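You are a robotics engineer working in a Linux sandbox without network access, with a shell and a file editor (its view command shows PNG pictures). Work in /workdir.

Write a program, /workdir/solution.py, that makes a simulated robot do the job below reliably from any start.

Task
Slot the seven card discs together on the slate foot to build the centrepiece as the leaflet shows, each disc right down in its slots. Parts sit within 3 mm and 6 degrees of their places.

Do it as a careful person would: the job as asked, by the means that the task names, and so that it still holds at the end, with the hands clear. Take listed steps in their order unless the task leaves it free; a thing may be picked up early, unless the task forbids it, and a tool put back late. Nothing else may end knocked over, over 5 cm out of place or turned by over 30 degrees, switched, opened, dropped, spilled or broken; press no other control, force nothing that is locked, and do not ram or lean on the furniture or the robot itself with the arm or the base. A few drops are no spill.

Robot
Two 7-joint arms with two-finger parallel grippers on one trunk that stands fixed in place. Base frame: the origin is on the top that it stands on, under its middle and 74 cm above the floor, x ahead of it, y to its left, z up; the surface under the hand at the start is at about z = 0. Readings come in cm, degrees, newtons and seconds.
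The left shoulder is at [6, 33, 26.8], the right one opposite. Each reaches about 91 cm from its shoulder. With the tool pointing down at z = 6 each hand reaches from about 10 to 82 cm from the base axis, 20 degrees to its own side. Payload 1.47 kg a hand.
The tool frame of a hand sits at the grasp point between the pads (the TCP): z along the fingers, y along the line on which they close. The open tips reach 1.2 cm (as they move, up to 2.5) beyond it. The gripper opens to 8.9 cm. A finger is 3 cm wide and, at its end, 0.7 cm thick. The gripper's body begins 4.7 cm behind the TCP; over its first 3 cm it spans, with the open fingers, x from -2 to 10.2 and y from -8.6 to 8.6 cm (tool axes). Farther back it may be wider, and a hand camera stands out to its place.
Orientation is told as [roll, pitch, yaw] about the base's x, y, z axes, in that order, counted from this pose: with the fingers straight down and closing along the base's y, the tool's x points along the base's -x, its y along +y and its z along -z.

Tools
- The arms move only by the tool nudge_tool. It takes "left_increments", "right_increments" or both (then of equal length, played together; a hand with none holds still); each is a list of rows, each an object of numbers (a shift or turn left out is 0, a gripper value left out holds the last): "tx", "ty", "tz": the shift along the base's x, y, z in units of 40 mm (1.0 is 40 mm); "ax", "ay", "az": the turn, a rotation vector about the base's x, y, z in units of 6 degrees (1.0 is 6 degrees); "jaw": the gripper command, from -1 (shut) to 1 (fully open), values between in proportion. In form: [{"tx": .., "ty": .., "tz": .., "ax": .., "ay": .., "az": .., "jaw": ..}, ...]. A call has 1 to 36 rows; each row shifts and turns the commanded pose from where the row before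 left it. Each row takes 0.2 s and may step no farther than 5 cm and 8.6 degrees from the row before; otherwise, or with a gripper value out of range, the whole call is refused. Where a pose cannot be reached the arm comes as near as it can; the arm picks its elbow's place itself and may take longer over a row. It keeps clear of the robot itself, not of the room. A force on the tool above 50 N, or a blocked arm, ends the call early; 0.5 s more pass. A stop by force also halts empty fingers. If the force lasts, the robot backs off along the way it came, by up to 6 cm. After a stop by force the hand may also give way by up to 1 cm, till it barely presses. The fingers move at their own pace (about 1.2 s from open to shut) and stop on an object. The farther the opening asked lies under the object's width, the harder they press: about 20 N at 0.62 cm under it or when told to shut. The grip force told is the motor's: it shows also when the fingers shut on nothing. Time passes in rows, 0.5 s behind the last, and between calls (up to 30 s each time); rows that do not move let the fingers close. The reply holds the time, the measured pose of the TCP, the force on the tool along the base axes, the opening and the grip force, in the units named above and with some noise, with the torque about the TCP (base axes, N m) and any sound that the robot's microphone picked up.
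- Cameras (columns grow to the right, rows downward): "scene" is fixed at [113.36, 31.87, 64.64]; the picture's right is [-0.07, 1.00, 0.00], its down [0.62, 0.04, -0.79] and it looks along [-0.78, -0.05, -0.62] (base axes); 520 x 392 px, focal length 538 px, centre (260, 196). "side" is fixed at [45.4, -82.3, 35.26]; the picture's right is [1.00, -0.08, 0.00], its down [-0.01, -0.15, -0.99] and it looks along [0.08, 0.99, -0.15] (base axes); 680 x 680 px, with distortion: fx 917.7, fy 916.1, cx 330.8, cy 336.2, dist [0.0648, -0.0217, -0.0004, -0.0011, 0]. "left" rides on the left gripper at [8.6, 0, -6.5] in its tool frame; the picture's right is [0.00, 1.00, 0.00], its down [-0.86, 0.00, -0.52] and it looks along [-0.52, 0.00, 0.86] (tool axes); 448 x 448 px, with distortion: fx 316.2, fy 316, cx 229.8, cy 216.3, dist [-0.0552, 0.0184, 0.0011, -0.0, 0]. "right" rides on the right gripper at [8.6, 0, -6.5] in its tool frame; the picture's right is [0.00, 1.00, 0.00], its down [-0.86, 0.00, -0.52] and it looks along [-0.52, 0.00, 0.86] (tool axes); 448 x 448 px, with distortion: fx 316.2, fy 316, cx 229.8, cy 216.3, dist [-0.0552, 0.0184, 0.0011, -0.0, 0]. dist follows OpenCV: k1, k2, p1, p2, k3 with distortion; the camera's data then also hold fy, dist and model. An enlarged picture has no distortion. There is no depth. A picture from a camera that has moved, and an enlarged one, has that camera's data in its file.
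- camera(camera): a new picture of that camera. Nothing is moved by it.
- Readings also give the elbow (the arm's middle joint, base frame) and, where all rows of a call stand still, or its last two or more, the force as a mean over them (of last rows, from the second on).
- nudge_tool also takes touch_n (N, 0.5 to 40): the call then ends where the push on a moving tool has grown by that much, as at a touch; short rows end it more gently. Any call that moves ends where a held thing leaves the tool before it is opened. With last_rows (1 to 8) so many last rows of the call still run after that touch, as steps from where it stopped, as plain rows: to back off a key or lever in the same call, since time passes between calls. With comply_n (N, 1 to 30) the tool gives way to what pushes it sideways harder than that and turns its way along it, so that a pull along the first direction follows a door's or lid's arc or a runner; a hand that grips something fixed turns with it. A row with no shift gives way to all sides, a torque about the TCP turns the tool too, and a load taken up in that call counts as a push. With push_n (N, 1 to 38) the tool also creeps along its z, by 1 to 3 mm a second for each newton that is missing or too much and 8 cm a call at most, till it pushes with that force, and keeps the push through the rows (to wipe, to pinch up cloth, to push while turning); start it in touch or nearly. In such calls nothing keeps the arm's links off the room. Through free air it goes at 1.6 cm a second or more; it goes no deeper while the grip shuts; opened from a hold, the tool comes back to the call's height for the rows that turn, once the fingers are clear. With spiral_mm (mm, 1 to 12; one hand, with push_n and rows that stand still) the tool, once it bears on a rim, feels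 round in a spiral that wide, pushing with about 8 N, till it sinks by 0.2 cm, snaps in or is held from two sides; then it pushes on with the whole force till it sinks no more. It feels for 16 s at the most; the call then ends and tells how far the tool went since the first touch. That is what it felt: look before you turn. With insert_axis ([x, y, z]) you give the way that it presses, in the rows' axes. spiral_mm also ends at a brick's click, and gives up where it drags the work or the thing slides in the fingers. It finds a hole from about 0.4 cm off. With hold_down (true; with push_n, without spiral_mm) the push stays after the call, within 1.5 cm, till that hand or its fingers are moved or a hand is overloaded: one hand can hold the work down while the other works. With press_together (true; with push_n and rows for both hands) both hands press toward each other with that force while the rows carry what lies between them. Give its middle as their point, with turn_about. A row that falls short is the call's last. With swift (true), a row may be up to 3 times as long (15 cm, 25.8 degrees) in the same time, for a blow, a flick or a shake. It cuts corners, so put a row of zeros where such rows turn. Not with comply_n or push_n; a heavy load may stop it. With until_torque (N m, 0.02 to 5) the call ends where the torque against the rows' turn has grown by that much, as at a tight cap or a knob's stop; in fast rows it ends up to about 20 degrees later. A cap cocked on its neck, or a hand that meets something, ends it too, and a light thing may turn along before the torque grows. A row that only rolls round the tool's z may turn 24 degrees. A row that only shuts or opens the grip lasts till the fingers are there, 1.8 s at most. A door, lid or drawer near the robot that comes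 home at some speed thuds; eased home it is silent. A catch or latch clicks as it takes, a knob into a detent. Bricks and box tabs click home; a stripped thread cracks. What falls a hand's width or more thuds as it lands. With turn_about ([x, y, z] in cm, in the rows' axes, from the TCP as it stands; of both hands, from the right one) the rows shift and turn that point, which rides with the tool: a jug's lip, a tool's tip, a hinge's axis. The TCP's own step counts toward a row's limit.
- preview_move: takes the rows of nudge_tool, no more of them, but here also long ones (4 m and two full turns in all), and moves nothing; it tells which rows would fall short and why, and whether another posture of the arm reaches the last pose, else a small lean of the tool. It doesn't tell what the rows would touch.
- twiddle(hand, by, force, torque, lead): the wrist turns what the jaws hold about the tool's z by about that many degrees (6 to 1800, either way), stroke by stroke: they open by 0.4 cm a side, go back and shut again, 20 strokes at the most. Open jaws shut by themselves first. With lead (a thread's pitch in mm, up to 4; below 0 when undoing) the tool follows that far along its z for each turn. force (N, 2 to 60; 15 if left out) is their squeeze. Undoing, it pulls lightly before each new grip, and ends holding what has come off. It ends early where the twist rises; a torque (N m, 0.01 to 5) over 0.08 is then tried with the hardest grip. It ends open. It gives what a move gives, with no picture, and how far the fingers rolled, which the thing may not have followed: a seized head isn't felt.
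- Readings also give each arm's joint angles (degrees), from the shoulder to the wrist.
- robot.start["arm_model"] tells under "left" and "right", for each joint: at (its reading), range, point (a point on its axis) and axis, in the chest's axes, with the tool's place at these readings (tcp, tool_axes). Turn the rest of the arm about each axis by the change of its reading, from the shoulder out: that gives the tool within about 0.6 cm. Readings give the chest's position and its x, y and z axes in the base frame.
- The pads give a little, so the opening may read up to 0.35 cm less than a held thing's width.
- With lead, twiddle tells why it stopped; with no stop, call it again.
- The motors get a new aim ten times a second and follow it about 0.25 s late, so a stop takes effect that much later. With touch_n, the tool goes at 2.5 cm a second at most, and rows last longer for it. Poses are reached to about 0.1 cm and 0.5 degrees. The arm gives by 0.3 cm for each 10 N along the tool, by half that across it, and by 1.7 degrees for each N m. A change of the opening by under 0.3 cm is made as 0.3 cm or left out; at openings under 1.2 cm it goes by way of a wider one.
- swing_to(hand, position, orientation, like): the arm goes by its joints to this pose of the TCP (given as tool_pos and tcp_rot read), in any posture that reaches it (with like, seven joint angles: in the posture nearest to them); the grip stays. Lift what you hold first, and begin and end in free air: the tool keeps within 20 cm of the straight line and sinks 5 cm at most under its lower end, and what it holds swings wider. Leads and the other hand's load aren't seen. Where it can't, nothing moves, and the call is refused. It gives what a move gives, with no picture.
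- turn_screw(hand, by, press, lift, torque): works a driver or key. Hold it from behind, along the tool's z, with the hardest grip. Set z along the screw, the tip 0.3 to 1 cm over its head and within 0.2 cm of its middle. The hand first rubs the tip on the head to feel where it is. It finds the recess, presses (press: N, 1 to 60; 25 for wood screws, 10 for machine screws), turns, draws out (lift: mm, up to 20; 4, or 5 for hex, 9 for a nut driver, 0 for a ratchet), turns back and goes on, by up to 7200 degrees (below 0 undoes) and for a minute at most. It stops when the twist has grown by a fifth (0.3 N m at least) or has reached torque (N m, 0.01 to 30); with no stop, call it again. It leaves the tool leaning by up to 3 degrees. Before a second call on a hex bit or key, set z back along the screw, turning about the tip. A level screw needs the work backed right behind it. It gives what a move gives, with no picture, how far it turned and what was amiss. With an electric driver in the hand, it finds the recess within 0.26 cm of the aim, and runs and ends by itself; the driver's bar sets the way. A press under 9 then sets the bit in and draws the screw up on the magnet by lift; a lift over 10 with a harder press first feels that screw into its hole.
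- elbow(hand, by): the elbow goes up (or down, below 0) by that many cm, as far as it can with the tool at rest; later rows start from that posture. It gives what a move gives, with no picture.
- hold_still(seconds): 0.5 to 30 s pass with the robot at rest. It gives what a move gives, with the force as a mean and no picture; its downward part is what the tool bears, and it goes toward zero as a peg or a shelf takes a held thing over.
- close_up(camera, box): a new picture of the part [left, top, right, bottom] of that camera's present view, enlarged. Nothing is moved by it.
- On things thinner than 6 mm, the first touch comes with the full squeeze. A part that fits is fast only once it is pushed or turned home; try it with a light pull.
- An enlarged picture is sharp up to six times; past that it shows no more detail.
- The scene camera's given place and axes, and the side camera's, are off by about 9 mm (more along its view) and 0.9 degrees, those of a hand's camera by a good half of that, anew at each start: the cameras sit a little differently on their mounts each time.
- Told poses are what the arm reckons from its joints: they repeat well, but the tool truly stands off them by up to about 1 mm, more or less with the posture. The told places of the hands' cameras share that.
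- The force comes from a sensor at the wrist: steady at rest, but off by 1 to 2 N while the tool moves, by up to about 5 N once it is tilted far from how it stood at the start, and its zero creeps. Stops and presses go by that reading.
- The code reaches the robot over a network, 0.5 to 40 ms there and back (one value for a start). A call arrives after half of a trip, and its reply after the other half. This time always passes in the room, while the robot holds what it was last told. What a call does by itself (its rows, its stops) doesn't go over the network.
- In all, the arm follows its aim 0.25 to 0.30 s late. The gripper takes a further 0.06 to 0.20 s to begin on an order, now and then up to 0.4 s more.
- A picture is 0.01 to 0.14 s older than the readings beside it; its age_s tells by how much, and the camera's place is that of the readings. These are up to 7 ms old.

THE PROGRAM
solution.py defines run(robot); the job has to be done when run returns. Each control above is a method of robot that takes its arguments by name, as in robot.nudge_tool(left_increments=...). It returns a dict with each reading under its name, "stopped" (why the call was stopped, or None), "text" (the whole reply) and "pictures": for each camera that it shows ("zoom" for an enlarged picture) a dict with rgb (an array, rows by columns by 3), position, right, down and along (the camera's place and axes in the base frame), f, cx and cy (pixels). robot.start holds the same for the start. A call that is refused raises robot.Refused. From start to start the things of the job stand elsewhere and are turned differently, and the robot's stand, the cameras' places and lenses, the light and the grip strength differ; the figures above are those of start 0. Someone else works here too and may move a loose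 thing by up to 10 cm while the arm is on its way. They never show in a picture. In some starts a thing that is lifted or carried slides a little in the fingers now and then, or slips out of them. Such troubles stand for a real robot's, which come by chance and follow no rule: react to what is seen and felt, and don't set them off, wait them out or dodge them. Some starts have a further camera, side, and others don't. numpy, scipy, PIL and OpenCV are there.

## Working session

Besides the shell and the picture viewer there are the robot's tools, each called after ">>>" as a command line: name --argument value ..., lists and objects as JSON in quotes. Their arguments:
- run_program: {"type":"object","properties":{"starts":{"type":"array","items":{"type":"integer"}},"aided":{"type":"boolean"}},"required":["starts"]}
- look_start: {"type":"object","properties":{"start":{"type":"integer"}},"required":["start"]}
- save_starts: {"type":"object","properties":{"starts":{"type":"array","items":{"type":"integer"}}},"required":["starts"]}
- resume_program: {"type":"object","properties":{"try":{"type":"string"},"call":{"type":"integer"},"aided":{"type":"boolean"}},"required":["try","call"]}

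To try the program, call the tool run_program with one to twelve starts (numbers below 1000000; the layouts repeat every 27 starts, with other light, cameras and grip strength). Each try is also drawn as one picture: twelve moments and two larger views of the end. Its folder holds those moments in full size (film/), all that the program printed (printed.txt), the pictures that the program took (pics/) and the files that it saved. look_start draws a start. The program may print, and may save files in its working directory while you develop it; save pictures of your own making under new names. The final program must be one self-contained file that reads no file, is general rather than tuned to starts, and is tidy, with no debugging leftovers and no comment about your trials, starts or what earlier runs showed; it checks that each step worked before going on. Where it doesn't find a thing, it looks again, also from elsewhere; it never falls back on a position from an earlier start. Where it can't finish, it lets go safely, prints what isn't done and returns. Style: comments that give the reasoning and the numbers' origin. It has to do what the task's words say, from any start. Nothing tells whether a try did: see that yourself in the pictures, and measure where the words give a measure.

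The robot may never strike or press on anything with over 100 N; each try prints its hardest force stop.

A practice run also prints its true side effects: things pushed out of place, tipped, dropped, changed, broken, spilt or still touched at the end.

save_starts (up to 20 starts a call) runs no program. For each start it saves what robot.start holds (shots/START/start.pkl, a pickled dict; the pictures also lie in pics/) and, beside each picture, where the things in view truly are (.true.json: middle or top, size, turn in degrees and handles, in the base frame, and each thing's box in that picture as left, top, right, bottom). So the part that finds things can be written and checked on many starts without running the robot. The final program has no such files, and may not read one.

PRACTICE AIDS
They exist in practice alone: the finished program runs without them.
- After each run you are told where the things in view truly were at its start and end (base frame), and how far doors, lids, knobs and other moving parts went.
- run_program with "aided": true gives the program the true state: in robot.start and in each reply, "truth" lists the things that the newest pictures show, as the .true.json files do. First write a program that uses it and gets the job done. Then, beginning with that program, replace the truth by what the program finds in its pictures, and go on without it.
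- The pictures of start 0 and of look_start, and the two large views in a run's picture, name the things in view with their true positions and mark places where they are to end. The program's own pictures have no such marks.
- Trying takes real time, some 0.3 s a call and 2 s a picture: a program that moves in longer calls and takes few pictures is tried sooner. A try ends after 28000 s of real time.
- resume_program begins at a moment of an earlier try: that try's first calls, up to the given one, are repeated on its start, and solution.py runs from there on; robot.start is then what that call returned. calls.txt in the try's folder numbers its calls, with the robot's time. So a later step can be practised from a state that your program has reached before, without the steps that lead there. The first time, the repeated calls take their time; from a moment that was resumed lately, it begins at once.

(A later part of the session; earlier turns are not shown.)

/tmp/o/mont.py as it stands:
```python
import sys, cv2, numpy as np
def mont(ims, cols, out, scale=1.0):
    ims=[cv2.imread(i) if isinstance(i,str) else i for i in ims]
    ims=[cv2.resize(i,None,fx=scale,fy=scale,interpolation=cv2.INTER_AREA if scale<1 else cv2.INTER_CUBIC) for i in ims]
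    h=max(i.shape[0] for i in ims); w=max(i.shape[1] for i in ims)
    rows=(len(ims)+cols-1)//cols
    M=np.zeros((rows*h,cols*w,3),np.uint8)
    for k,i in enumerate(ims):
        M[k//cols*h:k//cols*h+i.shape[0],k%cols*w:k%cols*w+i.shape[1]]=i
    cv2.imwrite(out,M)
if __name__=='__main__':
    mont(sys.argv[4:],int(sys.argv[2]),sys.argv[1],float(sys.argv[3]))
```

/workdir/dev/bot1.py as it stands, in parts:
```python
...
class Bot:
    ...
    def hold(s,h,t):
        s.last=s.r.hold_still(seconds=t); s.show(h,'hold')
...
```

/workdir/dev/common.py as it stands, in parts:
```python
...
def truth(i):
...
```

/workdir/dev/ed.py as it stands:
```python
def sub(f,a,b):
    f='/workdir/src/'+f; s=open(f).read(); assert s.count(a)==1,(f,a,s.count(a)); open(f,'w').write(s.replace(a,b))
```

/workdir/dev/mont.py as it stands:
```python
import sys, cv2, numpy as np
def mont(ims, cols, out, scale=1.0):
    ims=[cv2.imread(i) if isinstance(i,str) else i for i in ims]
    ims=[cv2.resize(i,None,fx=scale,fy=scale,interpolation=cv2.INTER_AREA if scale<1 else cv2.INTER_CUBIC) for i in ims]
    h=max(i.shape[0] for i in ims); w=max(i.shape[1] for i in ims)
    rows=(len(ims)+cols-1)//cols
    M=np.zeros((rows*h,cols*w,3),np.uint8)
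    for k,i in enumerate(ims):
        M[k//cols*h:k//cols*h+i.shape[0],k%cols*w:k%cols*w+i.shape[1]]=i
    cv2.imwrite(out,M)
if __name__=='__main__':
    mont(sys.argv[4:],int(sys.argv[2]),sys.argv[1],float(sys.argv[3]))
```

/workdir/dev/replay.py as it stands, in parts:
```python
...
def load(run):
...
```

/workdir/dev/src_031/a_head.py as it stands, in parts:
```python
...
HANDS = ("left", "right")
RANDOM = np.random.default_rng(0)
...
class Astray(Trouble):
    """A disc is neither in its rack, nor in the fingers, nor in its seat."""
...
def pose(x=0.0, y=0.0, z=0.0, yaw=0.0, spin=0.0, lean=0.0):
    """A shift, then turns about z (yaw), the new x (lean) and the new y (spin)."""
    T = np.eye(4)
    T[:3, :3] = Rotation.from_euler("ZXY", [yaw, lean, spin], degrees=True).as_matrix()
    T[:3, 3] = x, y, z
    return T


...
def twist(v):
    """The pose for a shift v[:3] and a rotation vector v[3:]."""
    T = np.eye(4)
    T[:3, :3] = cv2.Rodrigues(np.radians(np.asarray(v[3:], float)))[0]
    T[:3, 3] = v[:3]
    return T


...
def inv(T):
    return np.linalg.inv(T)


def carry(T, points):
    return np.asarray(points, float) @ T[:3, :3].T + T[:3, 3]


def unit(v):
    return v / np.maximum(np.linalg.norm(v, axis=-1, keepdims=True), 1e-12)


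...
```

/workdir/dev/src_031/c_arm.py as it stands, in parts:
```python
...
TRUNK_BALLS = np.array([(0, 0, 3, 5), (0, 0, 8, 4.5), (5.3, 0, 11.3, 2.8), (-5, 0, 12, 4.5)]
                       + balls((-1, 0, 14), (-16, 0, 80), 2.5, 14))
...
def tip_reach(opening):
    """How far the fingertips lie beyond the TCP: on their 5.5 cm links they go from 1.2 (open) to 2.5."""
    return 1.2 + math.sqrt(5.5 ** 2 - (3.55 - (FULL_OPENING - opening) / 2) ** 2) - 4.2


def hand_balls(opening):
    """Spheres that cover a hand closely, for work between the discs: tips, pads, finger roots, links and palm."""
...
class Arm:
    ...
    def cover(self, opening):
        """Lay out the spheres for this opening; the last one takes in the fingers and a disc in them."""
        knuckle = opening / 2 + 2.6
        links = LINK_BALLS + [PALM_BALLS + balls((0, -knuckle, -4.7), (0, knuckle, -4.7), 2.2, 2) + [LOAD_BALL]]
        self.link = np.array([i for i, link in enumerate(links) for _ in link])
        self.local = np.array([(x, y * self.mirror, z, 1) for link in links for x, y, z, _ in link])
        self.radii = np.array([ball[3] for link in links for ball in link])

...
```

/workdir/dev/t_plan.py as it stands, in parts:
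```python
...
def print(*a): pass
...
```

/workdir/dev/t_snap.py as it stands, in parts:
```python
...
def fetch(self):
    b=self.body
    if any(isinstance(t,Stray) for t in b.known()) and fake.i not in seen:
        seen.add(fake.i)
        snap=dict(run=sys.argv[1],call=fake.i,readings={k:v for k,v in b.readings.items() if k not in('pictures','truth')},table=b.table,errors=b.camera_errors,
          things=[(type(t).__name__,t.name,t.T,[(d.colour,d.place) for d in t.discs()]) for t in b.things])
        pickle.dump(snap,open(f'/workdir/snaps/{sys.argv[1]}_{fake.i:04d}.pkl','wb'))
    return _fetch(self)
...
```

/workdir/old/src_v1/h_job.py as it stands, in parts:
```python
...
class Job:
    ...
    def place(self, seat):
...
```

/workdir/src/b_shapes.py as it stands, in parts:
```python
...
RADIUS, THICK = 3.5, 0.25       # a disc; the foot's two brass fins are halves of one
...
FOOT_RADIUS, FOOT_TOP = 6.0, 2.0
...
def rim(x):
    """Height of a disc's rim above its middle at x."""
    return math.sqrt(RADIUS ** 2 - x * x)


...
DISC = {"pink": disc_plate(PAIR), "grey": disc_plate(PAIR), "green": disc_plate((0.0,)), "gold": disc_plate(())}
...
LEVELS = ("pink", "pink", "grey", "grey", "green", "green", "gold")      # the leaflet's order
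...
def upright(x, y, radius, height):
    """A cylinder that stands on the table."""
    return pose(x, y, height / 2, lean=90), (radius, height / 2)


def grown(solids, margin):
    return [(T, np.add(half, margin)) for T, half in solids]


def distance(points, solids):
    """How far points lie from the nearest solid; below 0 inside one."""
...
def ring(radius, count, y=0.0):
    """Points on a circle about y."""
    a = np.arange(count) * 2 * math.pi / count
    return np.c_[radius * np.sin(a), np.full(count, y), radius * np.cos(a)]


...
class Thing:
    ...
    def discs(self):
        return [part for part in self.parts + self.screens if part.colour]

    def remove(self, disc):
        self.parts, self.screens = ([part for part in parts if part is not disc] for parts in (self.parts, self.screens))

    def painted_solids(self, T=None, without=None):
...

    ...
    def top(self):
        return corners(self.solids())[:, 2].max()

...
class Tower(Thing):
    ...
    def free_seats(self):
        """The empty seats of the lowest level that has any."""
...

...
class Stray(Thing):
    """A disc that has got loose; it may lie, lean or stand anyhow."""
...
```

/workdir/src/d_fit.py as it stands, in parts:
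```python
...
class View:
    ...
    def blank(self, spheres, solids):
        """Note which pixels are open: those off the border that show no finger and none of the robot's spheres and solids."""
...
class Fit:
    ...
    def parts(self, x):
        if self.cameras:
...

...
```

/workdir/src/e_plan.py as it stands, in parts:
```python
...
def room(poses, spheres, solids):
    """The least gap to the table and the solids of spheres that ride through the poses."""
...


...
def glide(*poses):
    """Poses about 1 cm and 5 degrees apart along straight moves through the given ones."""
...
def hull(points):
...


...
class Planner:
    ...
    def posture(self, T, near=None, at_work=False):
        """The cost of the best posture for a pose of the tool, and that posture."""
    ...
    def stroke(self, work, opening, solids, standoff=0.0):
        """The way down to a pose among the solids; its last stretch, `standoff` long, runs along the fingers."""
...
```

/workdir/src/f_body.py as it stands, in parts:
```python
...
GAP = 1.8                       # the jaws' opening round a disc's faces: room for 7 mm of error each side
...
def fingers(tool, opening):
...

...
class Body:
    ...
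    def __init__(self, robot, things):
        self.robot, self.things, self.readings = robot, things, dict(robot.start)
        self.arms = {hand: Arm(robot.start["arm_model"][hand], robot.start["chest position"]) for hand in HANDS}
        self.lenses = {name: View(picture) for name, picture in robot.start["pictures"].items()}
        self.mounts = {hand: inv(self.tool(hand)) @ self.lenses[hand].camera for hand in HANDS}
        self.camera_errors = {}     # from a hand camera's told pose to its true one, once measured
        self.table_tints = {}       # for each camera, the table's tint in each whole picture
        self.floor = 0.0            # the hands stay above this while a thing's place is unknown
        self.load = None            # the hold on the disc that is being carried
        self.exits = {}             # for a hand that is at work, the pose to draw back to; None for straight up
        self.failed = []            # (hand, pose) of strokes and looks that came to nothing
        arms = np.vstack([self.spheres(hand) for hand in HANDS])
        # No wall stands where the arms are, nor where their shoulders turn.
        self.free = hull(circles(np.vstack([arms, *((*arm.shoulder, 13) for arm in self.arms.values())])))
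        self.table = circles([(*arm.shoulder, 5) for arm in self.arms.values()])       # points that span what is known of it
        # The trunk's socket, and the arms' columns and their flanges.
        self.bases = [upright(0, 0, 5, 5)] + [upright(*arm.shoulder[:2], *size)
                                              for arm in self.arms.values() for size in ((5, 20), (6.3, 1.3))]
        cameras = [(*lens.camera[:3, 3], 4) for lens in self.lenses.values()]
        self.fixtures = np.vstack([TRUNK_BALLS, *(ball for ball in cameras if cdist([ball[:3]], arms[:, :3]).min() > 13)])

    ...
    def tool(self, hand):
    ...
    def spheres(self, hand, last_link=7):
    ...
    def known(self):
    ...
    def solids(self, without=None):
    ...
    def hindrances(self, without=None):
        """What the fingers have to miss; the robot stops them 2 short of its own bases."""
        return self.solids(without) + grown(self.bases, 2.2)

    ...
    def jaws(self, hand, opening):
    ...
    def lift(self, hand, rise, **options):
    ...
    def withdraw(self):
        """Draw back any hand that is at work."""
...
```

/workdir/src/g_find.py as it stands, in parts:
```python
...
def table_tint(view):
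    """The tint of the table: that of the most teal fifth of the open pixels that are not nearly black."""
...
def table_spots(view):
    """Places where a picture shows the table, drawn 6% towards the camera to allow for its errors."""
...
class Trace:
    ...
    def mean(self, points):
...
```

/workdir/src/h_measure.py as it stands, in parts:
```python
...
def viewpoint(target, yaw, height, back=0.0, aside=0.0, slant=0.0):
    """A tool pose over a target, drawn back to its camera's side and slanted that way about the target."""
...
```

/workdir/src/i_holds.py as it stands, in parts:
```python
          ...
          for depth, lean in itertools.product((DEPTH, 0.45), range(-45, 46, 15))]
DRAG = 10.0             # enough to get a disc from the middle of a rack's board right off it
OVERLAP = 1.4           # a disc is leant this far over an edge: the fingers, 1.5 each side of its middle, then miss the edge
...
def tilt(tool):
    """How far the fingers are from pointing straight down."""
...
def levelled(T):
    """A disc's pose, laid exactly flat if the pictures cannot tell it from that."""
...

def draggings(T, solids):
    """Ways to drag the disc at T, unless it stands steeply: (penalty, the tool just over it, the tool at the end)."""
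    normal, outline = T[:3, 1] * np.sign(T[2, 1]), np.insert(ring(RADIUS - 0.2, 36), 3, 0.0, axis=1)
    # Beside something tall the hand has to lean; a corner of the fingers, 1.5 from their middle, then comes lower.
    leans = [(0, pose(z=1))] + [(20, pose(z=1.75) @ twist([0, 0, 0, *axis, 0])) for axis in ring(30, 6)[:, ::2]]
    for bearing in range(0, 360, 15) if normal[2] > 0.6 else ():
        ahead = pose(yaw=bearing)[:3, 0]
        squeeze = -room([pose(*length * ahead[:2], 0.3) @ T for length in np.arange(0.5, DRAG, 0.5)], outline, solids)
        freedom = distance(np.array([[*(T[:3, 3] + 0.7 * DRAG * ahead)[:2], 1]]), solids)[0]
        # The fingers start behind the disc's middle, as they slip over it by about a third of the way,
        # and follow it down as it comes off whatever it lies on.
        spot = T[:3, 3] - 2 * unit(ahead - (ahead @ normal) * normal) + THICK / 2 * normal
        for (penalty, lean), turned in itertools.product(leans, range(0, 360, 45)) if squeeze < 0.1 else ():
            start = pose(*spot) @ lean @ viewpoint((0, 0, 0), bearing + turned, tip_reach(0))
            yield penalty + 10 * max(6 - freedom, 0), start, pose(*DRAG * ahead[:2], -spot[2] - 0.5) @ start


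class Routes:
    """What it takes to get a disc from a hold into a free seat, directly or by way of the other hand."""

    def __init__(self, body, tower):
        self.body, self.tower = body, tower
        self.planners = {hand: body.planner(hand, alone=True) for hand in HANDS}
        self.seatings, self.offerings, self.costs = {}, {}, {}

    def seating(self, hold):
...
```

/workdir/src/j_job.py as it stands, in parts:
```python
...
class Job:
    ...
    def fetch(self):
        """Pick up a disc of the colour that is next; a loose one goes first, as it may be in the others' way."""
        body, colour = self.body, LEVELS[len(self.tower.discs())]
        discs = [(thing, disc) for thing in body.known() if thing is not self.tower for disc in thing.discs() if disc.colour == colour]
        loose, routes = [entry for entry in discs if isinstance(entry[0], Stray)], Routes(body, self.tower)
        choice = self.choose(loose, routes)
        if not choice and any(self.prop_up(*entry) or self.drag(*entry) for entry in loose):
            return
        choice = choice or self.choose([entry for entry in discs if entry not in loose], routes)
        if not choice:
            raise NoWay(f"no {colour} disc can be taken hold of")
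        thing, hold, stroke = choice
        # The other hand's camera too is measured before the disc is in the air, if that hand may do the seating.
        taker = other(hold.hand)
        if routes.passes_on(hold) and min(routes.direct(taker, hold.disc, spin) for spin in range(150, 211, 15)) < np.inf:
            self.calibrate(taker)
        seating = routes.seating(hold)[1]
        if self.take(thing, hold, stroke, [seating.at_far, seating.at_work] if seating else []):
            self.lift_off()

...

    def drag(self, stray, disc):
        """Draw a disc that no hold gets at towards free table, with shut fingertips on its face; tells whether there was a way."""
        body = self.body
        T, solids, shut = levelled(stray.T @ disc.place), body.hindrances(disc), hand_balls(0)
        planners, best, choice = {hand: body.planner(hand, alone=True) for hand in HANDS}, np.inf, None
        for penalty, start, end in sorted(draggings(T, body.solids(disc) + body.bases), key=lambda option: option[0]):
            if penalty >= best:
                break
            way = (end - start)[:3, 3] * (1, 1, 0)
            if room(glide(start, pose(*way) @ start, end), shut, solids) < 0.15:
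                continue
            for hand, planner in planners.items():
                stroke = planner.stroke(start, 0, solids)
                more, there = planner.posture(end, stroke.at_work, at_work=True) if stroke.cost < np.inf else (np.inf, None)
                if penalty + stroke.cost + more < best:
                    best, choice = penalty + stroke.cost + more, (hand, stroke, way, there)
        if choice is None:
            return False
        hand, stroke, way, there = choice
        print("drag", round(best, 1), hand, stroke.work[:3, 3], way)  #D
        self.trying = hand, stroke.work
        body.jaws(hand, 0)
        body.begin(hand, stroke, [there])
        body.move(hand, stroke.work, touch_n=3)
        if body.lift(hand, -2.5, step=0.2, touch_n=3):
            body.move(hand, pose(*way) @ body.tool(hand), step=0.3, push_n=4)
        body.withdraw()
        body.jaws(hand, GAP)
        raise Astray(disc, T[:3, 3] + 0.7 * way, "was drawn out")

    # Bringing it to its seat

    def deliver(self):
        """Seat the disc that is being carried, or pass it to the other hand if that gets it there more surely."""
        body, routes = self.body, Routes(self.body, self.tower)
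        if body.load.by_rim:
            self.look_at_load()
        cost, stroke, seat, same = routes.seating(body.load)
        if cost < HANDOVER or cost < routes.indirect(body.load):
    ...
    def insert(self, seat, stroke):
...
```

```bash
cd /workdir && cat dev/world.py; cat dev/t_plan.py | head -50; ls shots/3 shots/3/pics; python3 -c "
import json;d=json.load(open('shots/3/pics/000_scene.true.json'));print(str(d)[:1500])"
```

```text
"""a Job with the true places, for offline planning tests"""
import glob
for f in sorted(glob.glob('/workdir/src/*.py'))+['/workdir/dev/common.py']: exec(compile(open(f).read(),f,'exec'))
class Still:
    class Refused(Exception): pass
    def __init__(s,i): s.start=pickle.load(open(f'/workdir/shots/{i}/start.pkl','rb'))
def world(i):
    job=Job(Still(i)); t=truth(i)
    job.tower.T,job.racks[0].T,job.racks[1].T,job.leaflet.T=t['foot'],t.get(4),t.get(3),t.get('leaflet')
    b=job.body
    for c,v in b.lenses.items():
        if c in HANDS: v.in_front=fingers(b.tool(c),8.9)
        v.blank(np.vstack([TRUNK_BALLS,*[b.spheres(h,4 if h==c else 7) for h in HANDS]])); v.balance=table_tint(v)
        b.table=hull(np.vstack([b.table,table_spots(v)]))
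    for h in HANDS: b.arms[h].cover(GAP)
    job.lost=[]
    return job
"""python3 dev/t_plan.py SRC i,j,.. : offline planning of the whole job with true places"""
import sys,glob
SRC=sys.argv[1]
exec(open('/workdir/dev/world.py').read().replace('/workdir/src/*.py',f'/workdir/{SRC}/*.py'))
_p=print
def print(*a): pass
def debug(*a): pass
for i in map(int,sys.argv[2].split(',')):
    t0=time.time(); job=world(i); b=job.body
    if any(t.T is None for t in b.things): _p(i,'truth incomplete',[t.name for t in b.things if t.T is None]); continue
    # overviews with nothing known
    keep=[t.T for t in b.things]; out=[]
    for t in b.things: t.T=None
    b.floor=LEAFLET_TOP
    for t,T in zip(b.things,keep):
        if t is not job.leaflet:
            P={h:b.planner(h,alone=True) for h in HANDS}
            out.append(min(P[h].posture(viewpoint((*T[:2,3],0),angles(T)[0]+m,LOOKOUT,k))[0] for h in HANDS for m in range(0,360,30) for k in (4,12,22)))
        t.T=T
    b.floor=0
    line=f"{i:2d} over {np.round(out).astype(int).tolist() if np.isfinite(out).all() else out} |"
    for level in (0,2,4,6):
        routes=Routes(b,job.tower); cs=[]
        for rack in job.racks:
            for d in rack.discs():
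                d.colour=LEVELS[level]
                c=job.choose([(rack,d)],routes)
                if c is None: cs.append('--'); continue
                cs.append(f"{c[1].hand[0]}{c[2].cost+routes.cost(c[1]):.0f}")
        line+=' '+' '.join(cs)+' |'
        for seat in job.tower.free_seats(): job.tower.parts.append(Part(DISC[LEVELS[level]],seat,LEVELS[level]))
    _p(line,f"{time.time()-t0:.0f}s",flush=True)
shots/3:
pics
start.pkl

shots/3/pics:
000_left.json
000_left.png
000_left.true.json
000_right.json
000_right.png
000_right.true.json
000_scene.json
000_scene.png
000_scene.true.json
000_side.json
000_side.png
000_side.true.json
{'time_s': 0.0, 'things': [{'name': 'slate foot', 'centre': [45.7, 20.3, 2.8], 'size': [12.0, 12.0, 5.5], 'yaw': 30.0, 'tilt': 0, 'foot_top_z': [0.0, 5.5], 'box': [197, 231, 267, 285]}, {'name': 'slotted disc', 'centre': [29.8, 9.4, 4.2], 'size': [7.0, 0.2, 7.0], 'yaw': 65.0, 'tilt': 2, 'foot_top_z': [0.6, 7.8], 'box': [154, 182, 187, 212]}, {'name': 'slotted disc', 'centre': [61.6, 34.2, 4.2], 'size': [7.0, 0.2, 7.0], 'yaw': 27.0, 'tilt': 2, 'foot_top_z': [0.6, 7.8], 'box': [317, 281, 349, 326]}, {'name': 'slotted disc', 'centre': [24.8, 11.7, 4.2], 'size': [7.0, 0.2, 7.0], 'yaw': 65.0, 'tilt': 2, 'foot_top_z': [0.6, 7.8], 'box': [167, 169, 199, 198]}, {'name': 'slotted disc', 'centre': [66.5, 24.4, 4.2], 'size': [7.0, 0.2, 7.0], 'yaw': 27.0, 'tilt': 2, 'foot_top_z': [0.6, 7.8], 'box': [257, 308, 286, 357]}, {'name': 'slotted disc', 'centre': [34.8, 7.0, 4.2], 'size': [7.0, 0.2, 7.0], 'yaw': 65.0, 'tilt': 2, 'foot_top_z': [0.6, 7.8], 'box': [139, 196, 174, 227]}, {'name': 'slotted disc', 'centre': [64.0, 29.3, 4.2], 'size': [7.0, 0.2, 7.0], 'yaw': 27.0, 'tilt': 2, 'foot_top_z': [0.6, 7.8], 'box': [288, 294, 319, 341]}, {'name': 'slotted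 disc', 'centre': [19.9, 14.0, 4.2], 'size': [7.0, 0.2, 7.0], 'yaw': 65.0, 'tilt': 2, 'foot_top_z': [0.6, 7.8], 'box': [179, 157, 210, 185]}, {'name': 'leaflet', 'centre': [34.6, 47.2, 13.3], 'size': [42.0, 19.3, 26.5], 'yaw': 46.0, 'tilt': 0, 'foot_top_z': [0.0, 26.5], 'box': [251, 60, 519, 290]}, {'name': 'disc rack', 'centre': [27.4, 10.6, 
```

```bash
cd /workdir && sed -n 1,60p dev/common.py | grep -n "def truth" -A22; cat > dev/phys.py <<'EOF'
"""my own rough physics model, for making test cases of dropped discs offline"""
import glob,sys,os
import mujoco
SRC=os.environ.get('SRC','src')
for f in sorted(glob.glob(f'/workdir/{SRC}/*.py'))+['/workdir/dev/common.py']: exec(compile(open(f).read(),f,'exec'))
_p=print
def print(*a): pass
def debug(*a): pass
class Still:
    class Refused(Exception): pass
    def __init__(s,i): s.start=pickle.load(open(f'/workdir/shots/{i}/start.pkl','rb'))
def world(i):
    job=Job(Still(i)); t=truth(i); b=job.body
    job.tower.T,job.racks[0].T,job.racks[1].T,job.leaflet.T=t['foot'],t.get(4),t.get(3),t.get('leaflet')
    if any(x.T is None for x in b.things): return None
    for c,v in b.lenses.items():
        if c in HANDS: v.in_front=fingers(b.tool(c),8.9)
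        v.blank(np.vstack([TRUNK_BALLS,*[b.spheres(h,4 if h==c else 7) for h in HANDS]]),b.bases); v.balance=table_tint(v)
        b.table=hull(np.vstack([b.table,table_spots(v)]))
    for h in HANDS: b.arms[h].cover(GAP); b.camera_errors[h]=np.eye(4)
    job.lost=[]
    return job
def stage(job,k,order):
    """k discs in the tower; returns the next disc and its pose in its rack"""
    racked=[(r,d) for r in job.racks for d in r.discs()]
    for n,j in enumerate(order):
        r,d=racked[j]; d.colour,d.plate=LEVELS[n],DISC[LEVELS[n]]
        if n<=k: T=r.T@d.place; r.remove(d)
        if n<k: d.place=job.tower.free_seats()[0]; job.tower.parts.append(d)
        if n==k: found=d,T
    return found
ZY=pose(lean=90)
def pq(T): return T[:3,3]/100,np.roll(Rotation.from_matrix(T[:3,:3]).as_quat(),1)
def geom(T,half,extra=''):
    p,q=pq(T@ZY if len(half)==2 else T); s=lambda v:' '.join(f'{x:.6f}' for x in v)
    return f'<geom type="{"cylinder" if len(half)==2 else "box"}" size="{s(np.array(half)/100)}" pos="{s(p)}" quat="{s(q)}" {extra}/>'
class Sim:
    def __init__(s,job,mu=0.45):
        g=[]
        for t in job.body.known():
            if isinstance(t,Stray): continue
            for T,half,paint in t.painted_solids():
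                if paint=='paper': half=(half[0]-1,0.2,half[2]-1)
                if paint=='wood':
                    n=round((t.length-4)/5.5)+1; ys=[-t.length/2]+[y for i in range(n) for y in (5.5*(i-(n-1)/2)-0.18,5.5*(i-(n-1)/2)+0.18)]+[t.length/2]
                    for a,c in zip(ys[::2],ys[1::2]): g.append(geom(t.T@pose(0,(a+c)/2,0.8),(3.5,(c-a)/2,0.8)))
                    g.append(geom(t.T@pose(z=0.35),(3.5,t.length/2,0.35)))
                    g+=[geom(t.T@pose(x,0,0.8),(0.5,t.length/2,0.799)) for x in (-3,3)]
                else: g.append(geom(T,half))
        g+=[geom(*x) for x in job.body.bases]
        tip=tip_reach(0); hand=geom(pose(z=tip-0.6),(1.5,0.7,0.6))+geom(pose(z=tip-2.3),(1.5,1.6,1.1))
        s.m=mujoco.MjModel.from_xml_string(f'''<mujoco><option timestep="0.0005" cone="elliptic"/><default><geom friction="{mu} 0.002 0.0001" solref="0.002 1" condim="6" contype="1" conaffinity="2"/></default>
        <worldbody><geom type="plane" size="2 2 .1"/>{"".join(g)}<body><freejoint/><geom type="cylinder" size=".035 .00125" mass="0.007" contype="2" conaffinity="1"/></body>
        <body mocap="true" pos="0 0 2">{hand}</body></worldbody></mujoco>''')
        s.d=mujoco.MjData(s.m)
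    def put(s,T,v=(0,0,0),w=(0,0,0)):
        s.d.qpos[:]=np.r_[pq(T@ZY)]; s.d.qvel[:]=np.r_[v,w]
    def T(s):
        T=pose(*100*s.d.qpos[:3]); T[:3,:3]=Rotation.from_quat(np.roll(s.d.qpos[3:],-1)).as_matrix(); return T@inv(ZY)
    def rest(s):
        for _ in range(25):
            mujoco.mj_step(s.m,s.d,500)
            if np.abs(s.d.qvel).max()<0.02: break
        return s.T()
    def force(s):
        f=np.zeros(6); tot=np.zeros(3)
        for i,c in enumerate(s.d.contact[:s.d.ncon]):
            if s.m.geom_bodyid[c.geom].max()==2: mujoco.mj_contactForce(s.m,s.d,i,f); tot+=c.frame.reshape(3,3).T@f[:3]
        return np.linalg.norm(tot)
    def hand(s,poses,limit=4):
        """move the shut hand; stops at a force; returns the last pose"""
        over=0
        for a,c in zip(poses,poses[1:]):
            n=int(np.linalg.norm((c-a)[:3,3])/0.005)+1
            for u in np.linspace(0,1,n):
                T=a+(c-a)*u; s.d.mocap_pos[0],s.d.mocap_quat[0]=T[:3,3]/100,pq(a)[1] if u==0 else s.d.mocap_quat[0]; mujoco.mj_step(s.m,s.d,2)
                over=over+1 if s.force()>limit else 0
                if over>20: return T
        return T
    def away(s): s.d.mocap_pos[0]=0,0,2
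EOF
cat > dev/t_drops.py <<'EOF'
"""make snaps/cases.pkl: rest poses of dropped discs"""
exec(open('/workdir/dev/phys.py').read())
rng=np.random.default_rng(1); cases=[]; ok=[i for i in range(40) if world(i)]; _p(ok, sorted({i%27 for i in ok}))
while len(cases)<300:
    i=ok[len(cases)%len(ok)]; job=world(i); k=int(rng.integers(7)); order=rng.permutation(7); disc,T=stage(job,k,order)
    mode=rng.choice(['rack','swing','tower'],p=[.55,.2,.25]); seat=job.tower.T@job.tower.free_seats()[0]; v=(0,0,0)
    if mode=='rack': T=pose(*rng.normal(0,0.2,2),rng.uniform(3,10))@T; v=(0,0,rng.uniform(0,0.12))
    elif mode=='tower': T=pose(*rng.normal(0,0.6,2),rng.uniform(3,8))@seat
    else:
        u=rng.random(); T=pose(*((1-u)*T[:2,3]+u*seat[:2,3]+rng.normal(0,4,2)),max(job.tower.top(),8)+rng.uniform(5,14),rng.uniform(0,360))
        v=np.r_[rng.normal(0,0.08,2),0]
    T=T@twist([0,0,0,*rng.normal(0,3,3)])@pose(spin=rng.normal(0,10))
    if distance(carry(T,ring(3.5,24)),job.body.solids()+job.body.bases).min()<0.2: continue
    sim=Sim(job); sim.put(T,v,rng.normal(0,0.7,3)); E=sim.rest()
    if math.dist(E[:2,3],T[:2,3])>25: continue
    cases.append((i,k,order,str(mode),E))
pickle.dump(cases,open('/workdir/snaps/cases.pkl','wb'))
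from collections import Counter
def kind(E): return 'table' if E[2,3]<0.3 else 'flat up' if abs(E[2,1])>0.99 else 'leaning' if abs(E[2,1])>0.6 else 'steep' if abs(E[2,1])>0.15 else 'upright'
_p(sorted(Counter((c[3],kind(c[4])) for c in cases).items()))
EOF
time python3 dev/t_drops.py
```

```text
13:def truth(i):
14-    th=[]
15-    for j in [k for k in range(200) if k%27==i%27]:
16-        for f in glob.glob(f'/workdir/shots/{j}/pics/*.true.json'):
17-            for t in json.load(open(f))['things']:
18-                if 'size' in t and not any(u['name']==t['name'] and np.linalg.norm(np.subtract(u['centre'],t['centre']))<2 for u in th): th.append(t)
19-    out={'discs':[]}
20-    for t in th:
21-        T=pose(*t['centre'][:2],0,t['yaw'])
22-        if t['name']=='slate foot': out['foot']=T
23-        elif t['name']=='leaflet': out['leaflet']=T
24-        elif t['name']=='disc rack': out[4 if t['size'][1]>18 else 3]=T
25-    return out
[0, 2, 3, 4, 5, 6, 7, 8, 9, 11, 12, 13, 15, 20, 21, 22, 23, 25, 27, 29, 30, 31, 32, 33, 34, 35, 36, 38, 39] [0, 2, 3, 4, 5, 6, 7, 8, 9, 11, 12, 13, 15, 20, 21, 22, 23, 25]
[(('rack', 'flat up'), 68), (('rack', 'leaning'), 56), (('rack', 'upright'), 41), (('swing', 'flat up'), 10), (('swing', 'leaning'), 21), (('swing', 'steep'), 1), (('swing', 'table'), 29), (('swing', 'upright'), 1), (('tower', 'leaning'), 48), (('tower', 'steep'), 3), (('tower', 'table'), 22)]
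real	1m11.091s
user	1m11.444s
sys	0m3.805s
```

```bash
cd /workdir && cat > dev/t_cover.py <<'EOF'
"""python3 dev/t_cover.py part/parts [ids]: closed loop of the recovery planner on my own physics model"""
exec(open('/workdir/dev/phys.py').read())
cases=pickle.load(open('/workdir/snaps/cases.pkl','rb'))
a,n=map(int,sys.argv[1].split('/')); ids=[int(x) for x in sys.argv[2].split(',')] if len(sys.argv)>2 else range(len(cases))
class Got(Exception): pass
def play(c):
    i,k,order,mode,E=c; job=world(i); disc,_=stage(job,k,order); b=job.body; sim=Sim(job); sim.put(E); story=[]; at={}
    b.things.append(Stray(disc,E[:3,3],E)); _tool=b.tool
    b.tool=lambda h:at.get(h,_tool(h)); b.jaws=lambda *a:None; b.withdraw=lambda:at.clear()
    def begin(h,stroke,then=()): at[h]=stroke.far; story.append('shove')
    def move(h,T,step=2.5,rest=0,touch_n=None,push_n=None,**k):
        if b.load: at[h]=T; return
        if push_n:
            story[-1]='drag'; here=at[h]; way=(T-here)[:3,3]
            for _ in range(4000):
                here=pose(*way/4000+(0,0,-np.clip(push_n-sim.force(),-3,3)*0.0002))@here; sim.d.mocap_pos[0]=here[:3,3]/100; mujoco.mj_step(sim.m,sim.d)
            at[h]=here; return
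        at[h]=sim.hand([at[h],T],touch_n or 30); return math.dist(at[h][:3,3],T[:3,3])>0.02
    b.begin,b.move=begin,move; b.settle=lambda *a:0
    def take(thing,hold,stroke,then=()):
        if isinstance(thing,Stray) and thing.T[2,3]<0.5 and abs(hold.place[2,3]-tip_reach(7)-0.17)<0.05 and hold.by_rim:
            story.append('prop'); b.things.remove(thing); b.load=hold; at[hold.hand]=pose(z=-0.17)@stroke.work; return True
        story.append(('rim' if hold.by_rim else 'faces') if isinstance(thing,Stray) else 'NONE'); raise Got
    def let_go():
        load,b.load=b.load,None; sim.put(at[load.hand]@load.place); return load
    job.take,b.let_go,job.calibrate=take,let_go,lambda h:None
    for _ in range(8):
        try: job.trying=None; job.fetch()
        except Got: break
        except Astray: pass
        except NoWay: story.append('NONE'); break
        sim.away(); at.clear(); s=b.things[-1]; s.T=sim.rest(); disc.place=pose()
    return story,b.things[-1].T
for j in list(ids)[a::n]:
    t0=time.time(); c=cases[j]; story,T=play(c)
    _p(j,'lay',c[0],'k',c[1],c[3],c[4][:3,3].round(1),f'nz {abs(c[4][2,1]):.2f}',' '.join(story),'' if story[-1] in('rim','faces') else f'STUCK {T[:3,3].round(1)} nz {abs(T[2,1]):.2f}',f'{time.time()-t0:.0f}s',flush=True)
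EOF
export OMP_NUM_THREADS=1 OPENBLAS_NUM_THREADS=1; (timeout 560 python3 dev/t_cover.py 0/4 > view/c0.txt 2>&1 & timeout 560 python3 dev/t_cover.py 1/4 > view/c1.txt 2>&1; wait); cat view/c0.txt view/c1.txt | wc -l; grep -h "STUCK\|Error" view/c0.txt view/c1.txt; cat view/c0.txt view/c1.txt | sed 's/.*nz [0-9.]* \([a-z].*\) [0-9]*s$/\1/' | grep -v STUCK | sort | uniq -c | sort -rn | head
```

```text
149
32 lay 4 k 2 rack [40.5  8.9  1.7] nz 1.00 drag drag drag drag drag drag drag drag STUCK [40.6  9.   1.7] nz 1.00 17s
36 lay 8 k 6 rack [31.5 10.2  1.7] nz 1.00 drag drag drag drag drag drag drag drag STUCK [31.6 10.3  1.7] nz 1.00 29s
48 lay 29 k 0 rack [31.7  8.2  1.7] nz 1.00 drag drag drag drag drag drag drag drag STUCK [31.8  8.2  1.7] nz 1.00 20s
52 lay 33 k 1 rack [61.6 40.7  1.7] nz 1.00 drag drag drag drag drag drag drag drag STUCK [61.6 40.7  1.7] nz 1.00 19s
56 lay 38 k 1 rack [35.7 23.7  1.7] nz 1.00 drag drag drag drag drag drag drag drag STUCK [35.7 23.7  1.7] nz 1.00 16s
60 lay 3 k 3 rack [26.8 11.1  1.7] nz 1.00 drag drag drag drag drag drag drag drag STUCK [26.7 11.   1.7] nz 1.00 22s
72 lay 21 k 6 rack [27.7 13.3  1.7] nz 1.00 drag drag drag drag drag drag drag drag STUCK [27.7 13.4  1.7] nz 1.00 38s
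76 lay 27 k 5 rack [36.5 24.8  1.7] nz 1.00 drag drag drag drag drag drag drag drag STUCK [36.6 25.   1.7] nz 1.00 21s
108 lay 31 k 2 rack [35.8 11.7  1.7] nz 1.00 drag drag drag drag drag drag drag drag STUCK [35.9 11.9  1.7] nz 1.00 24s
112 lay 35 k 5 rack [39.5  7.1  1.7] nz 1.00 drag drag drag drag drag drag drag drag STUCK [39.4  6.9  1.7] nz 1.00 19s
116 lay 0 k 5 rack [35.7 24.2  1.7] nz 1.00 drag drag drag drag drag drag drag drag STUCK [35.5 24.   1.7] nz 1.00 18s
128 lay 15 k 2 rack [ 36.3 -49.5   1.7] nz 1.00 drag drag drag drag drag drag drag drag STUCK [ 36.3 -49.4   1.7] nz 1.00 16s
132 lay 23 k 6 tower [ 8.5 -0.6  0.1] nz 1.00 NONE STUCK [ 8.5 -0.6  0.1] nz 1.00 1s
144 lay 39 k 3 rack [ 45.  -44.7   1.7] nz 1.00 drag drag drag drag drag drag drag drag STUCK [ 45.  -44.7   1.7] nz 1.00 16s
180 lay 7 k 0 swing [ 16.8 -22.    1.2] nz 0.95 drag drag drag drag drag drag drag drag STUCK [ 17.  -22.    1.2] nz 0.95 17s
192 lay 27 k 2 rack [63.9 41.9  1.7] nz 1.00 drag drag drag drag drag drag drag drag STUCK [63.9 42.   1.7] nz 1.00 14s
196 lay 32 k 4 rack [38.7 10.8  1.7] nz 1.00 drag drag drag drag drag drag drag drag STUCK [38.8 10.8  1.7] nz 1.00 16s
200 lay 36 k 3 rack [37.5 11.3  1.7] nz 1.00 drag drag drag drag drag drag drag drag STUCK [37.4 11.2  1.7] nz 1.00 17s
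224 lay 31 k 6 rack [40.5  8.8  1.7] nz 1.00 drag drag drag drag drag drag drag drag STUCK [40.5  8.9  1.7] nz 1.00 24s
260 lay 39 k 6 rack [  5.7 -24.5   1.7] nz 1.00 NONE STUCK [  5.7 -24.5   1.7] nz 1.00 2s
272 lay 13 k 5 rack [ 13.8 -24.8   1.2] nz 0.95 drag drag drag drag drag drag drag drag STUCK [ 13.8 -24.8   1.2] nz 0.96 19s
284 lay 33 k 4 rack [56.4 45.9  1.7] nz 1.00 drag drag drag drag drag drag drag drag STUCK [56.2 45.8  1.7] nz 1.00 15s
1 lay 2 k 2 rack [33.4  3.6  1.7] nz 1.00 drag drag drag drag drag drag drag drag STUCK [33.4  3.6  1.7] nz 1.00 26s
13 lay 20 k 3 rack [ 20.  -24.1   1.7] nz 1.00 drag drag drag drag drag drag drag drag STUCK [ 20.1 -23.9   1.7] nz 1.00 17s
25 lay 35 k 1 rack [41.3  5.5  1.7] nz 1.00 drag drag drag drag drag drag drag drag STUCK [41.3  5.5  1.7] nz 1.00 23s
33 lay 5 k 0 rack [63.9 40.7  1.7] nz 1.00 drag drag drag drag drag drag drag drag STUCK [63.9 40.6  1.7] nz 1.00 14s
41 lay 15 k 3 tower [ 15.9 -37.7   0.2] nz 1.00 NONE STUCK [ 15.9 -37.7   0.2] nz 1.00 2s
45 lay 23 k 4 swing [25.2  7.3  1.7] nz 1.00 drag drag drag drag drag drag drag drag STUCK [25.2  7.3  1.7] nz 1.00 11s
49 lay 30 k 2 rack [33.6  8.4  1.7] nz 1.00 drag drag drag drag drag drag drag drag STUCK [33.7  8.5  1.7] nz 1.00 16s
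53 lay 34 k 0 rack [ 19.  -16.8   1.7] nz 1.00 drag drag drag drag drag drag drag drag STUCK [ 18.9 -16.8   1.7] nz 1.00 19s
69 lay 13 k 5 rack [18.  17.7  1.7] nz 1.00 drag drag drag drag drag drag drag drag STUCK [18.  17.7  1.7] nz 1.00 13s
73 lay 22 k 1 rack [27.  21.8  1.7] nz 1.00 drag drag drag drag drag drag drag drag STUCK [27.1 21.9  1.7] nz 1.00 23s
93 lay 7 k 6 rack [ 13.3 -16.7   1.7] nz 1.00 drag drag drag drag drag drag drag drag STUCK [ 13.2 -16.7   1.7] nz 1.00 16s
97 lay 12 k 1 rack [  5.5 -24.1   1.7] nz 1.00 NONE STUCK [  5.5 -24.1   1.7] nz 1.00 2s
105 lay 27 k 1 rack [36.4 24.6  1.7] nz 1.00 drag drag drag drag drag drag drag drag STUCK [36.5 24.7  1.7] nz 1.00 18s
113 lay 36 k 6 tower [36.6 38.7  0.2] nz 1.00 NONE STUCK [36.6 38.7  0.2] nz 1.00 1s
117 lay 2 k 1 tower [37.8 32.6  1.6] nz 0.90 NONE STUCK [37.8 32.6  1.6] nz 0.90 0s
121 lay 6 k 4 rack [61.6 40.9  1.7] nz 1.00 drag drag drag drag drag drag drag drag STUCK [61.5 40.8  1.7] nz 1.00 16s
129 lay 20 k 5 swing [ 17.4 -29.7   1.1] nz 0.96 drag drag drag drag drag drag drag drag STUCK [ 17.4 -29.7   1.1] nz 0.96 27s
137 lay 31 k 6 rack [38.8  9.6  1.7] nz 1.00 drag drag drag drag drag drag drag drag STUCK [38.9  9.7  1.7] nz 1.00 17s
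145 lay 0 k 1 rack [62.1 41.9  1.7] nz 1.00 drag drag drag drag drag drag drag drag STUCK [62.1 41.8  1.7] nz 1.00 16s
157 lay 15 k 1 tower [ 14.6 -25.    1.2] nz 0.95 drag drag drag drag drag drag drag drag STUCK [ 14.3 -23.4   0.1] nz 1.00 16s
165 lay 30 k 6 swing [34.  27.4  0.1] nz 1.00 drag drag drag drag drag drag drag drag STUCK [34.1 27.4  0.1] nz 1.00 15s
173 lay 39 k 3 rack [14.8 -9.5  1.7] nz 1.00 drag drag drag drag drag drag drag drag STUCK [14.9 -9.5  1.7] nz 1.00 24s
189 lay 22 k 4 rack [30.3 15.5  1.7] nz 1.00 drag drag drag drag drag drag drag drag STUCK [30.2 15.4  1.7] nz 1.00 28s
193 lay 29 k 2 rack [31.  10.   1.7] nz 1.00 drag drag drag drag drag drag drag drag STUCK [30.9 10.   1.7] nz 1.00 31s
197 lay 33 k 1 rack [43.  14.9  1.7] nz 1.00 drag drag drag drag drag drag drag drag STUCK [43.  14.9  1.7] nz 1.00 17s
205 lay 3 k 4 rack [31.6  8.6  1.7] nz 1.00 drag drag drag drag drag drag drag drag STUCK [31.6  8.6  1.7] nz 1.00 25s
225 lay 32 k 6 rack [36.  13.5  1.7] nz 1.00 drag drag drag drag drag drag drag drag STUCK [35.8 13.3  1.7] nz 1.00 25s
261 lay 0 k 2 rack [41.4 21.4  1.7] nz 1.00 drag drag drag drag drag drag drag drag STUCK [41.5 21.5  1.7] nz 1.00 21s
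277 lay 23 k 4 rack [28.9 10.5  1.7] nz 1.00 drag drag drag drag drag drag drag drag STUCK [29.  10.5  1.7] nz 1.00 18s
     55 rim 
     26 faces 
     13 prop rim 
      1 shove rim 
      1 prop drag drag rim 
      1 drag rim 
      1 drag drag drag rim 
```

```bash
cd /workdir && cp -r src dev/src_032 && cat > /tmp/e1.py <<'EOF'
import sys,re; sys.path.insert(0,'/workdir/dev')
from ed import sub
s=open('/workdir/src/i_holds.py').read()
a=s.index('def draggings('); b=s.index('class Routes:')
new='''def shiftings(T, solids):
    """Some ways to shift the disc at T with shut fingertips: (penalty, whether they press, the tool at first, its way).

    They either press on its face and drag it, or else come down beside it and shove its rim.
    """
    normal, shut = T[:3, 1] * np.sign(T[2, 1]), hand_balls(0)
    outline = np.insert(ring(RADIUS - 0.2, 36), 3, 0.0, axis=1)
    for bearing, length in itertools.product(range(0, 360, 15), SHIFTS):
        ahead, aside = pose(yaw=bearing)[:3, :2].T
        squeeze = max(-room([pose(*gone * ahead[:2], 0.3) @ T for gone in np.arange(0.5, length, 0.5)], outline, solids), 0)
        freedom = distance(np.array([[*(T[:3, 3] + 0.8 * length * ahead)[:2], 1]]), solids)[0]
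        # What stands in the disc's way may be pushed along, so such a way has to be short.
        for _ in range(200 if squeeze < 0.1 or length == SHIFTS[0] else 0):
            lean, presses = max(RANDOM.uniform(-20, 55), 0), bool(normal[2] > 0.6 and RANDOM.random() < 0.5)
            tool = twist([0, 0, 0, *lean * unit(RANDOM.normal(size=2)), 0]) @ viewpoint((0, 0, 0), RANDOM.uniform(0, 360), 0)
            down = normal if presses else np.array([0.0, 0.0, 1.0])
            ends = carry(tool, shut[:, :3]) - shut[:, 3:] * down
            tip = ends[ends @ down < np.min(ends @ down) + 0.1].mean(0)
            spot = T[:3, :3] @ RANDOM.choice(ring(RADIUS - presses, 24))
            # Pressing fingers slip over the disc by about a third of the way, so they too start best at its back.
            penalty = 10 * max(6 - freedom, 0) + 200 * squeeze + lean / 3 + 4 * abs(spot @ aside) + 3 * (spot @ ahead + RADIUS)
            if presses:
                yield penalty + 10, True, pose(*T[:3, 3] + spot - tip + (0, 0, 1)) @ tool, length * ahead
            elif spot @ ahead < 0.5:
                yield penalty, False, pose(*T[:3, 3] + spot - tip - 2.5 * ahead - (0, 0, 0.6)) @ tool, (length + 1) * ahead


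'''
open('/workdir/src/i_holds.py','w').write(s[:a]+new+s[b:])
sub('i_holds.py','DRAG = 10.0             # enough to get a disc from the middle of a rack\'s board right off it','SHIFTS = (3, 6, 10)     # the longest gets a disc from the middle of a rack\'s board right off it')
s=open('/workdir/src/j_job.py').read()
a=s.index('    def drag(self'); b=s.index('    # Bringing it to its seat')
new='''    def shift(self, stray, disc):
        """Move a disc that no hold gets at towards free table, with shut fingertips; tells whether there was a way."""
        body = self.body
        T, solids, shut = levelled(stray.T @ disc.place), body.hindrances(disc), hand_balls(0)
        planners, best, choice = {hand: body.planner(hand, alone=True) for hand in HANDS}, np.inf, None
        for penalty, presses, start, way in sorted(shiftings(T, body.solids(disc) + body.bases), key=lambda option: option[0]):
            if penalty >= best:
                break
            end = pose(*way) @ start
            # Pressing fingers may follow the disc right down to the table, and the rest of the hand with them.
            low = pose(z=-presses * (1 + min(T[2, 3], FOOT_TOP)))
            if room([start, end], shut, solids) < 0.15 or room(glide(start, end), shut, solids) < 0.15 \\
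                    or room(glide(low @ start, low @ end), shut[shut[:, 3] > 1], solids) < 0.15:
                continue
            for hand, planner in planners.items():
                stroke = planner.stroke(start, 0, body.hindrances())
                more, there = planner.posture(end, stroke.at_work, at_work=True) if stroke.cost < np.inf else (np.inf, None)
                if penalty + stroke.cost + more < best:
                    best, choice = penalty + stroke.cost + more, (hand, stroke, presses, way, there)
        if choice is None:
            return False
        hand, stroke, presses, way, there = choice
        print("shift", round(best, 1), hand, "press" * presses, stroke.work[:3, 3], "tilt", round(tilt(stroke.work)), way)  #D
        body.failed.append((hand, stroke.work))     # should the disc stay where it is, another way is tried next
        body.jaws(hand, 0)
        body.begin(hand, stroke, [there])
        blocked = body.move(hand, stroke.work, touch_n=3)
        if not presses and not blocked:
            body.move(hand, pose(*way) @ body.tool(hand), touch_n=3)
        elif presses and body.lift(hand, -2.5, step=0.2, touch_n=3):
            body.move(hand, pose(*way) @ body.tool(hand), step=0.3, push_n=4, insert_axis=[0, 0, -1])
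        body.withdraw()
        body.jaws(hand, GAP)
        raise Astray(disc, T[:3, 3] + 0.7 * way, "had to be shifted")

'''
open('/workdir/src/j_job.py','w').write(s[:a]+new+s[b:])
sub('j_job.py','self.drag(*entry)','self.shift(*entry)')
sub('f_body.py','''        """What the fingers have to miss; the robot stops them 2 short of its own bases."""
        return self.solids(without) + grown(self.bases, 2.2)''','''        """What the fingers have to miss; the robot stops them 2 short of its own posts."""
        return self.solids(without) + self.bases + grown(self.posts, 2.2)''')
sub('f_body.py','''        # The trunk's socket, and the arms' columns and their flanges.
        self.bases = [upright(0, 0, 5, 5)] + [upright(*arm.shoulder[:2], *size)
                                              for arm in self.arms.values() for size in ((5, 20), (6.3, 1.3))]
''','''        # The trunk's socket and the arms' columns; and with them the columns' flanges.
        self.posts = [upright(0, 0, 5, 5)] + [upright(*arm.shoulder[:2], 5, 20) for arm in self.arms.values()]
        self.bases = self.posts + [upright(*arm.shoulder[:2], 6.3, 1.3) for arm in self.arms.values()]
''')
# my test model: a dynamic hand, so that friction drags
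p='/workdir/dev/phys.py'; s=open(p).read()
s=s.replace('''<body mocap="true" pos="0 0 2">{hand}</body></worldbody></mujoco>''','''<body name="h" pos="0 0 2" gravcomp="1"><freejoint/><inertial pos="0 0 0" mass="0.5" diaginertia=".05 .05 .05"/>{hand}</body><body name="m" mocap="true" pos="0 0 2"/></worldbody><equality><weld body1="h" body2="m" solref="0.02 1"/></equality></mujoco>''')
s=s.replace("hand=geom(pose(z=tip-0.6),(1.5,0.7,0.6))+geom(pose(z=tip-2.3),(1.5,1.6,1.1))","f='friction=\"0.9 0.002 0.0001\"'; hand=geom(pose(z=tip-0.6),(1.5,0.7,0.6),f)+geom(pose(z=tip-2.3),(1.5,1.6,1.1),f)")
s=s.replace("s.d.qpos[:]=np.r_[pq(T@ZY)]; s.d.qvel[:]=np.r_[v,w]","s.d.qpos[:7]=np.r_[pq(T@ZY)]; s.d.qvel[:6]=np.r_[v,w]").replace("np.roll(s.d.qpos[3:],-1)","np.roll(s.d.qpos[3:7],-1)").replace("np.abs(s.d.qvel).max()","np.abs(s.d.qvel[:6]).max()")
s=s.replace("    def away(s): s.d.mocap_pos[0]=0,0,2","    def jump(s,T): s.d.mocap_pos[0],s.d.mocap_quat[0]=pq(T); s.d.qpos[7:]=np.r_[pq(T)]; s.d.qvel[6:]=0\n    def away(s): s.jump(pose(z=200))")
s=s.replace("s.d.mocap_pos[0],s.d.mocap_quat[0]=T[:3,3]/100,pq(a)[1] if u==0 else s.d.mocap_quat[0]; mujoco","s.d.mocap_pos[0]=T[:3,3]/100; mujoco")
open(p,'w').write(s)
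p='/workdir/dev/t_cover.py'; s=open(p).read()
s=s.replace("at[h]=stroke.far; story.append('shove')","at[h]=stroke.far; story.append('shove'); sim.jump(at[h])")
open(p,'w').write(s)
EOF
python3 /tmp/e1.py; export OMP_NUM_THREADS=1 OPENBLAS_NUM_THREADS=1; IDS=32,36,48,52,132,180,260,272,13,41,97,113,117,129,157,165; (timeout 560 python3 dev/t_cover.py 0/2 $IDS > view/c0.txt 2>&1 & timeout 560 python3 dev/t_cover.py 1/2 $IDS > view/c1.txt 2>&1; wait); cat view/c0.txt view/c1.txt
```

```text
32 lay 4 k 2 rack [40.5  8.9  1.7] nz 1.00 drag rim  5s
48 lay 29 k 0 rack [31.7  8.2  1.7] nz 1.00 drag rim  5s
132 lay 23 k 6 tower [ 8.5 -0.6  0.1] nz 1.00 drag drag drag drag drag drag drag drag STUCK [5.6 8.1 0.1] nz 1.00 62s
260 lay 39 k 6 rack [  5.7 -24.5   1.7] nz 1.00 drag drag drag drag drag drag drag drag STUCK [ -3.3 -24.8   0.1] nz 1.00 173s
13 lay 20 k 3 rack [ 20.  -24.1   1.7] nz 1.00 drag drag drag drag drag drag drag prop STUCK [ 22.2 -29.5   1.1] nz 0.96 163s
36 lay 8 k 6 rack [31.5 10.2  1.7] nz 1.00 drag shove prop drag prop rim  21s
52 lay 33 k 1 rack [61.6 40.7  1.7] nz 1.00 drag rim  4s
180 lay 7 k 0 swing [ 16.8 -22.    1.2] nz 0.95 drag prop rim  6s
272 lay 13 k 5 rack [ 13.8 -24.8   1.2] nz 0.95 rim  1s
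41 lay 15 k 3 tower [ 15.9 -37.7   0.2] nz 1.00 drag drag drag prop drag prop rim  60s
113 lay 36 k 6 tower [36.6 38.7  0.2] nz 1.00 drag prop rim  5s
129 lay 20 k 5 swing [ 17.4 -29.7   1.1] nz 0.96 drag drag drag drag drag prop rim  129s
165 lay 30 k 6 swing [34.  27.4  0.1] nz 1.00 drag prop drag prop drag prop drag rim  33s
```

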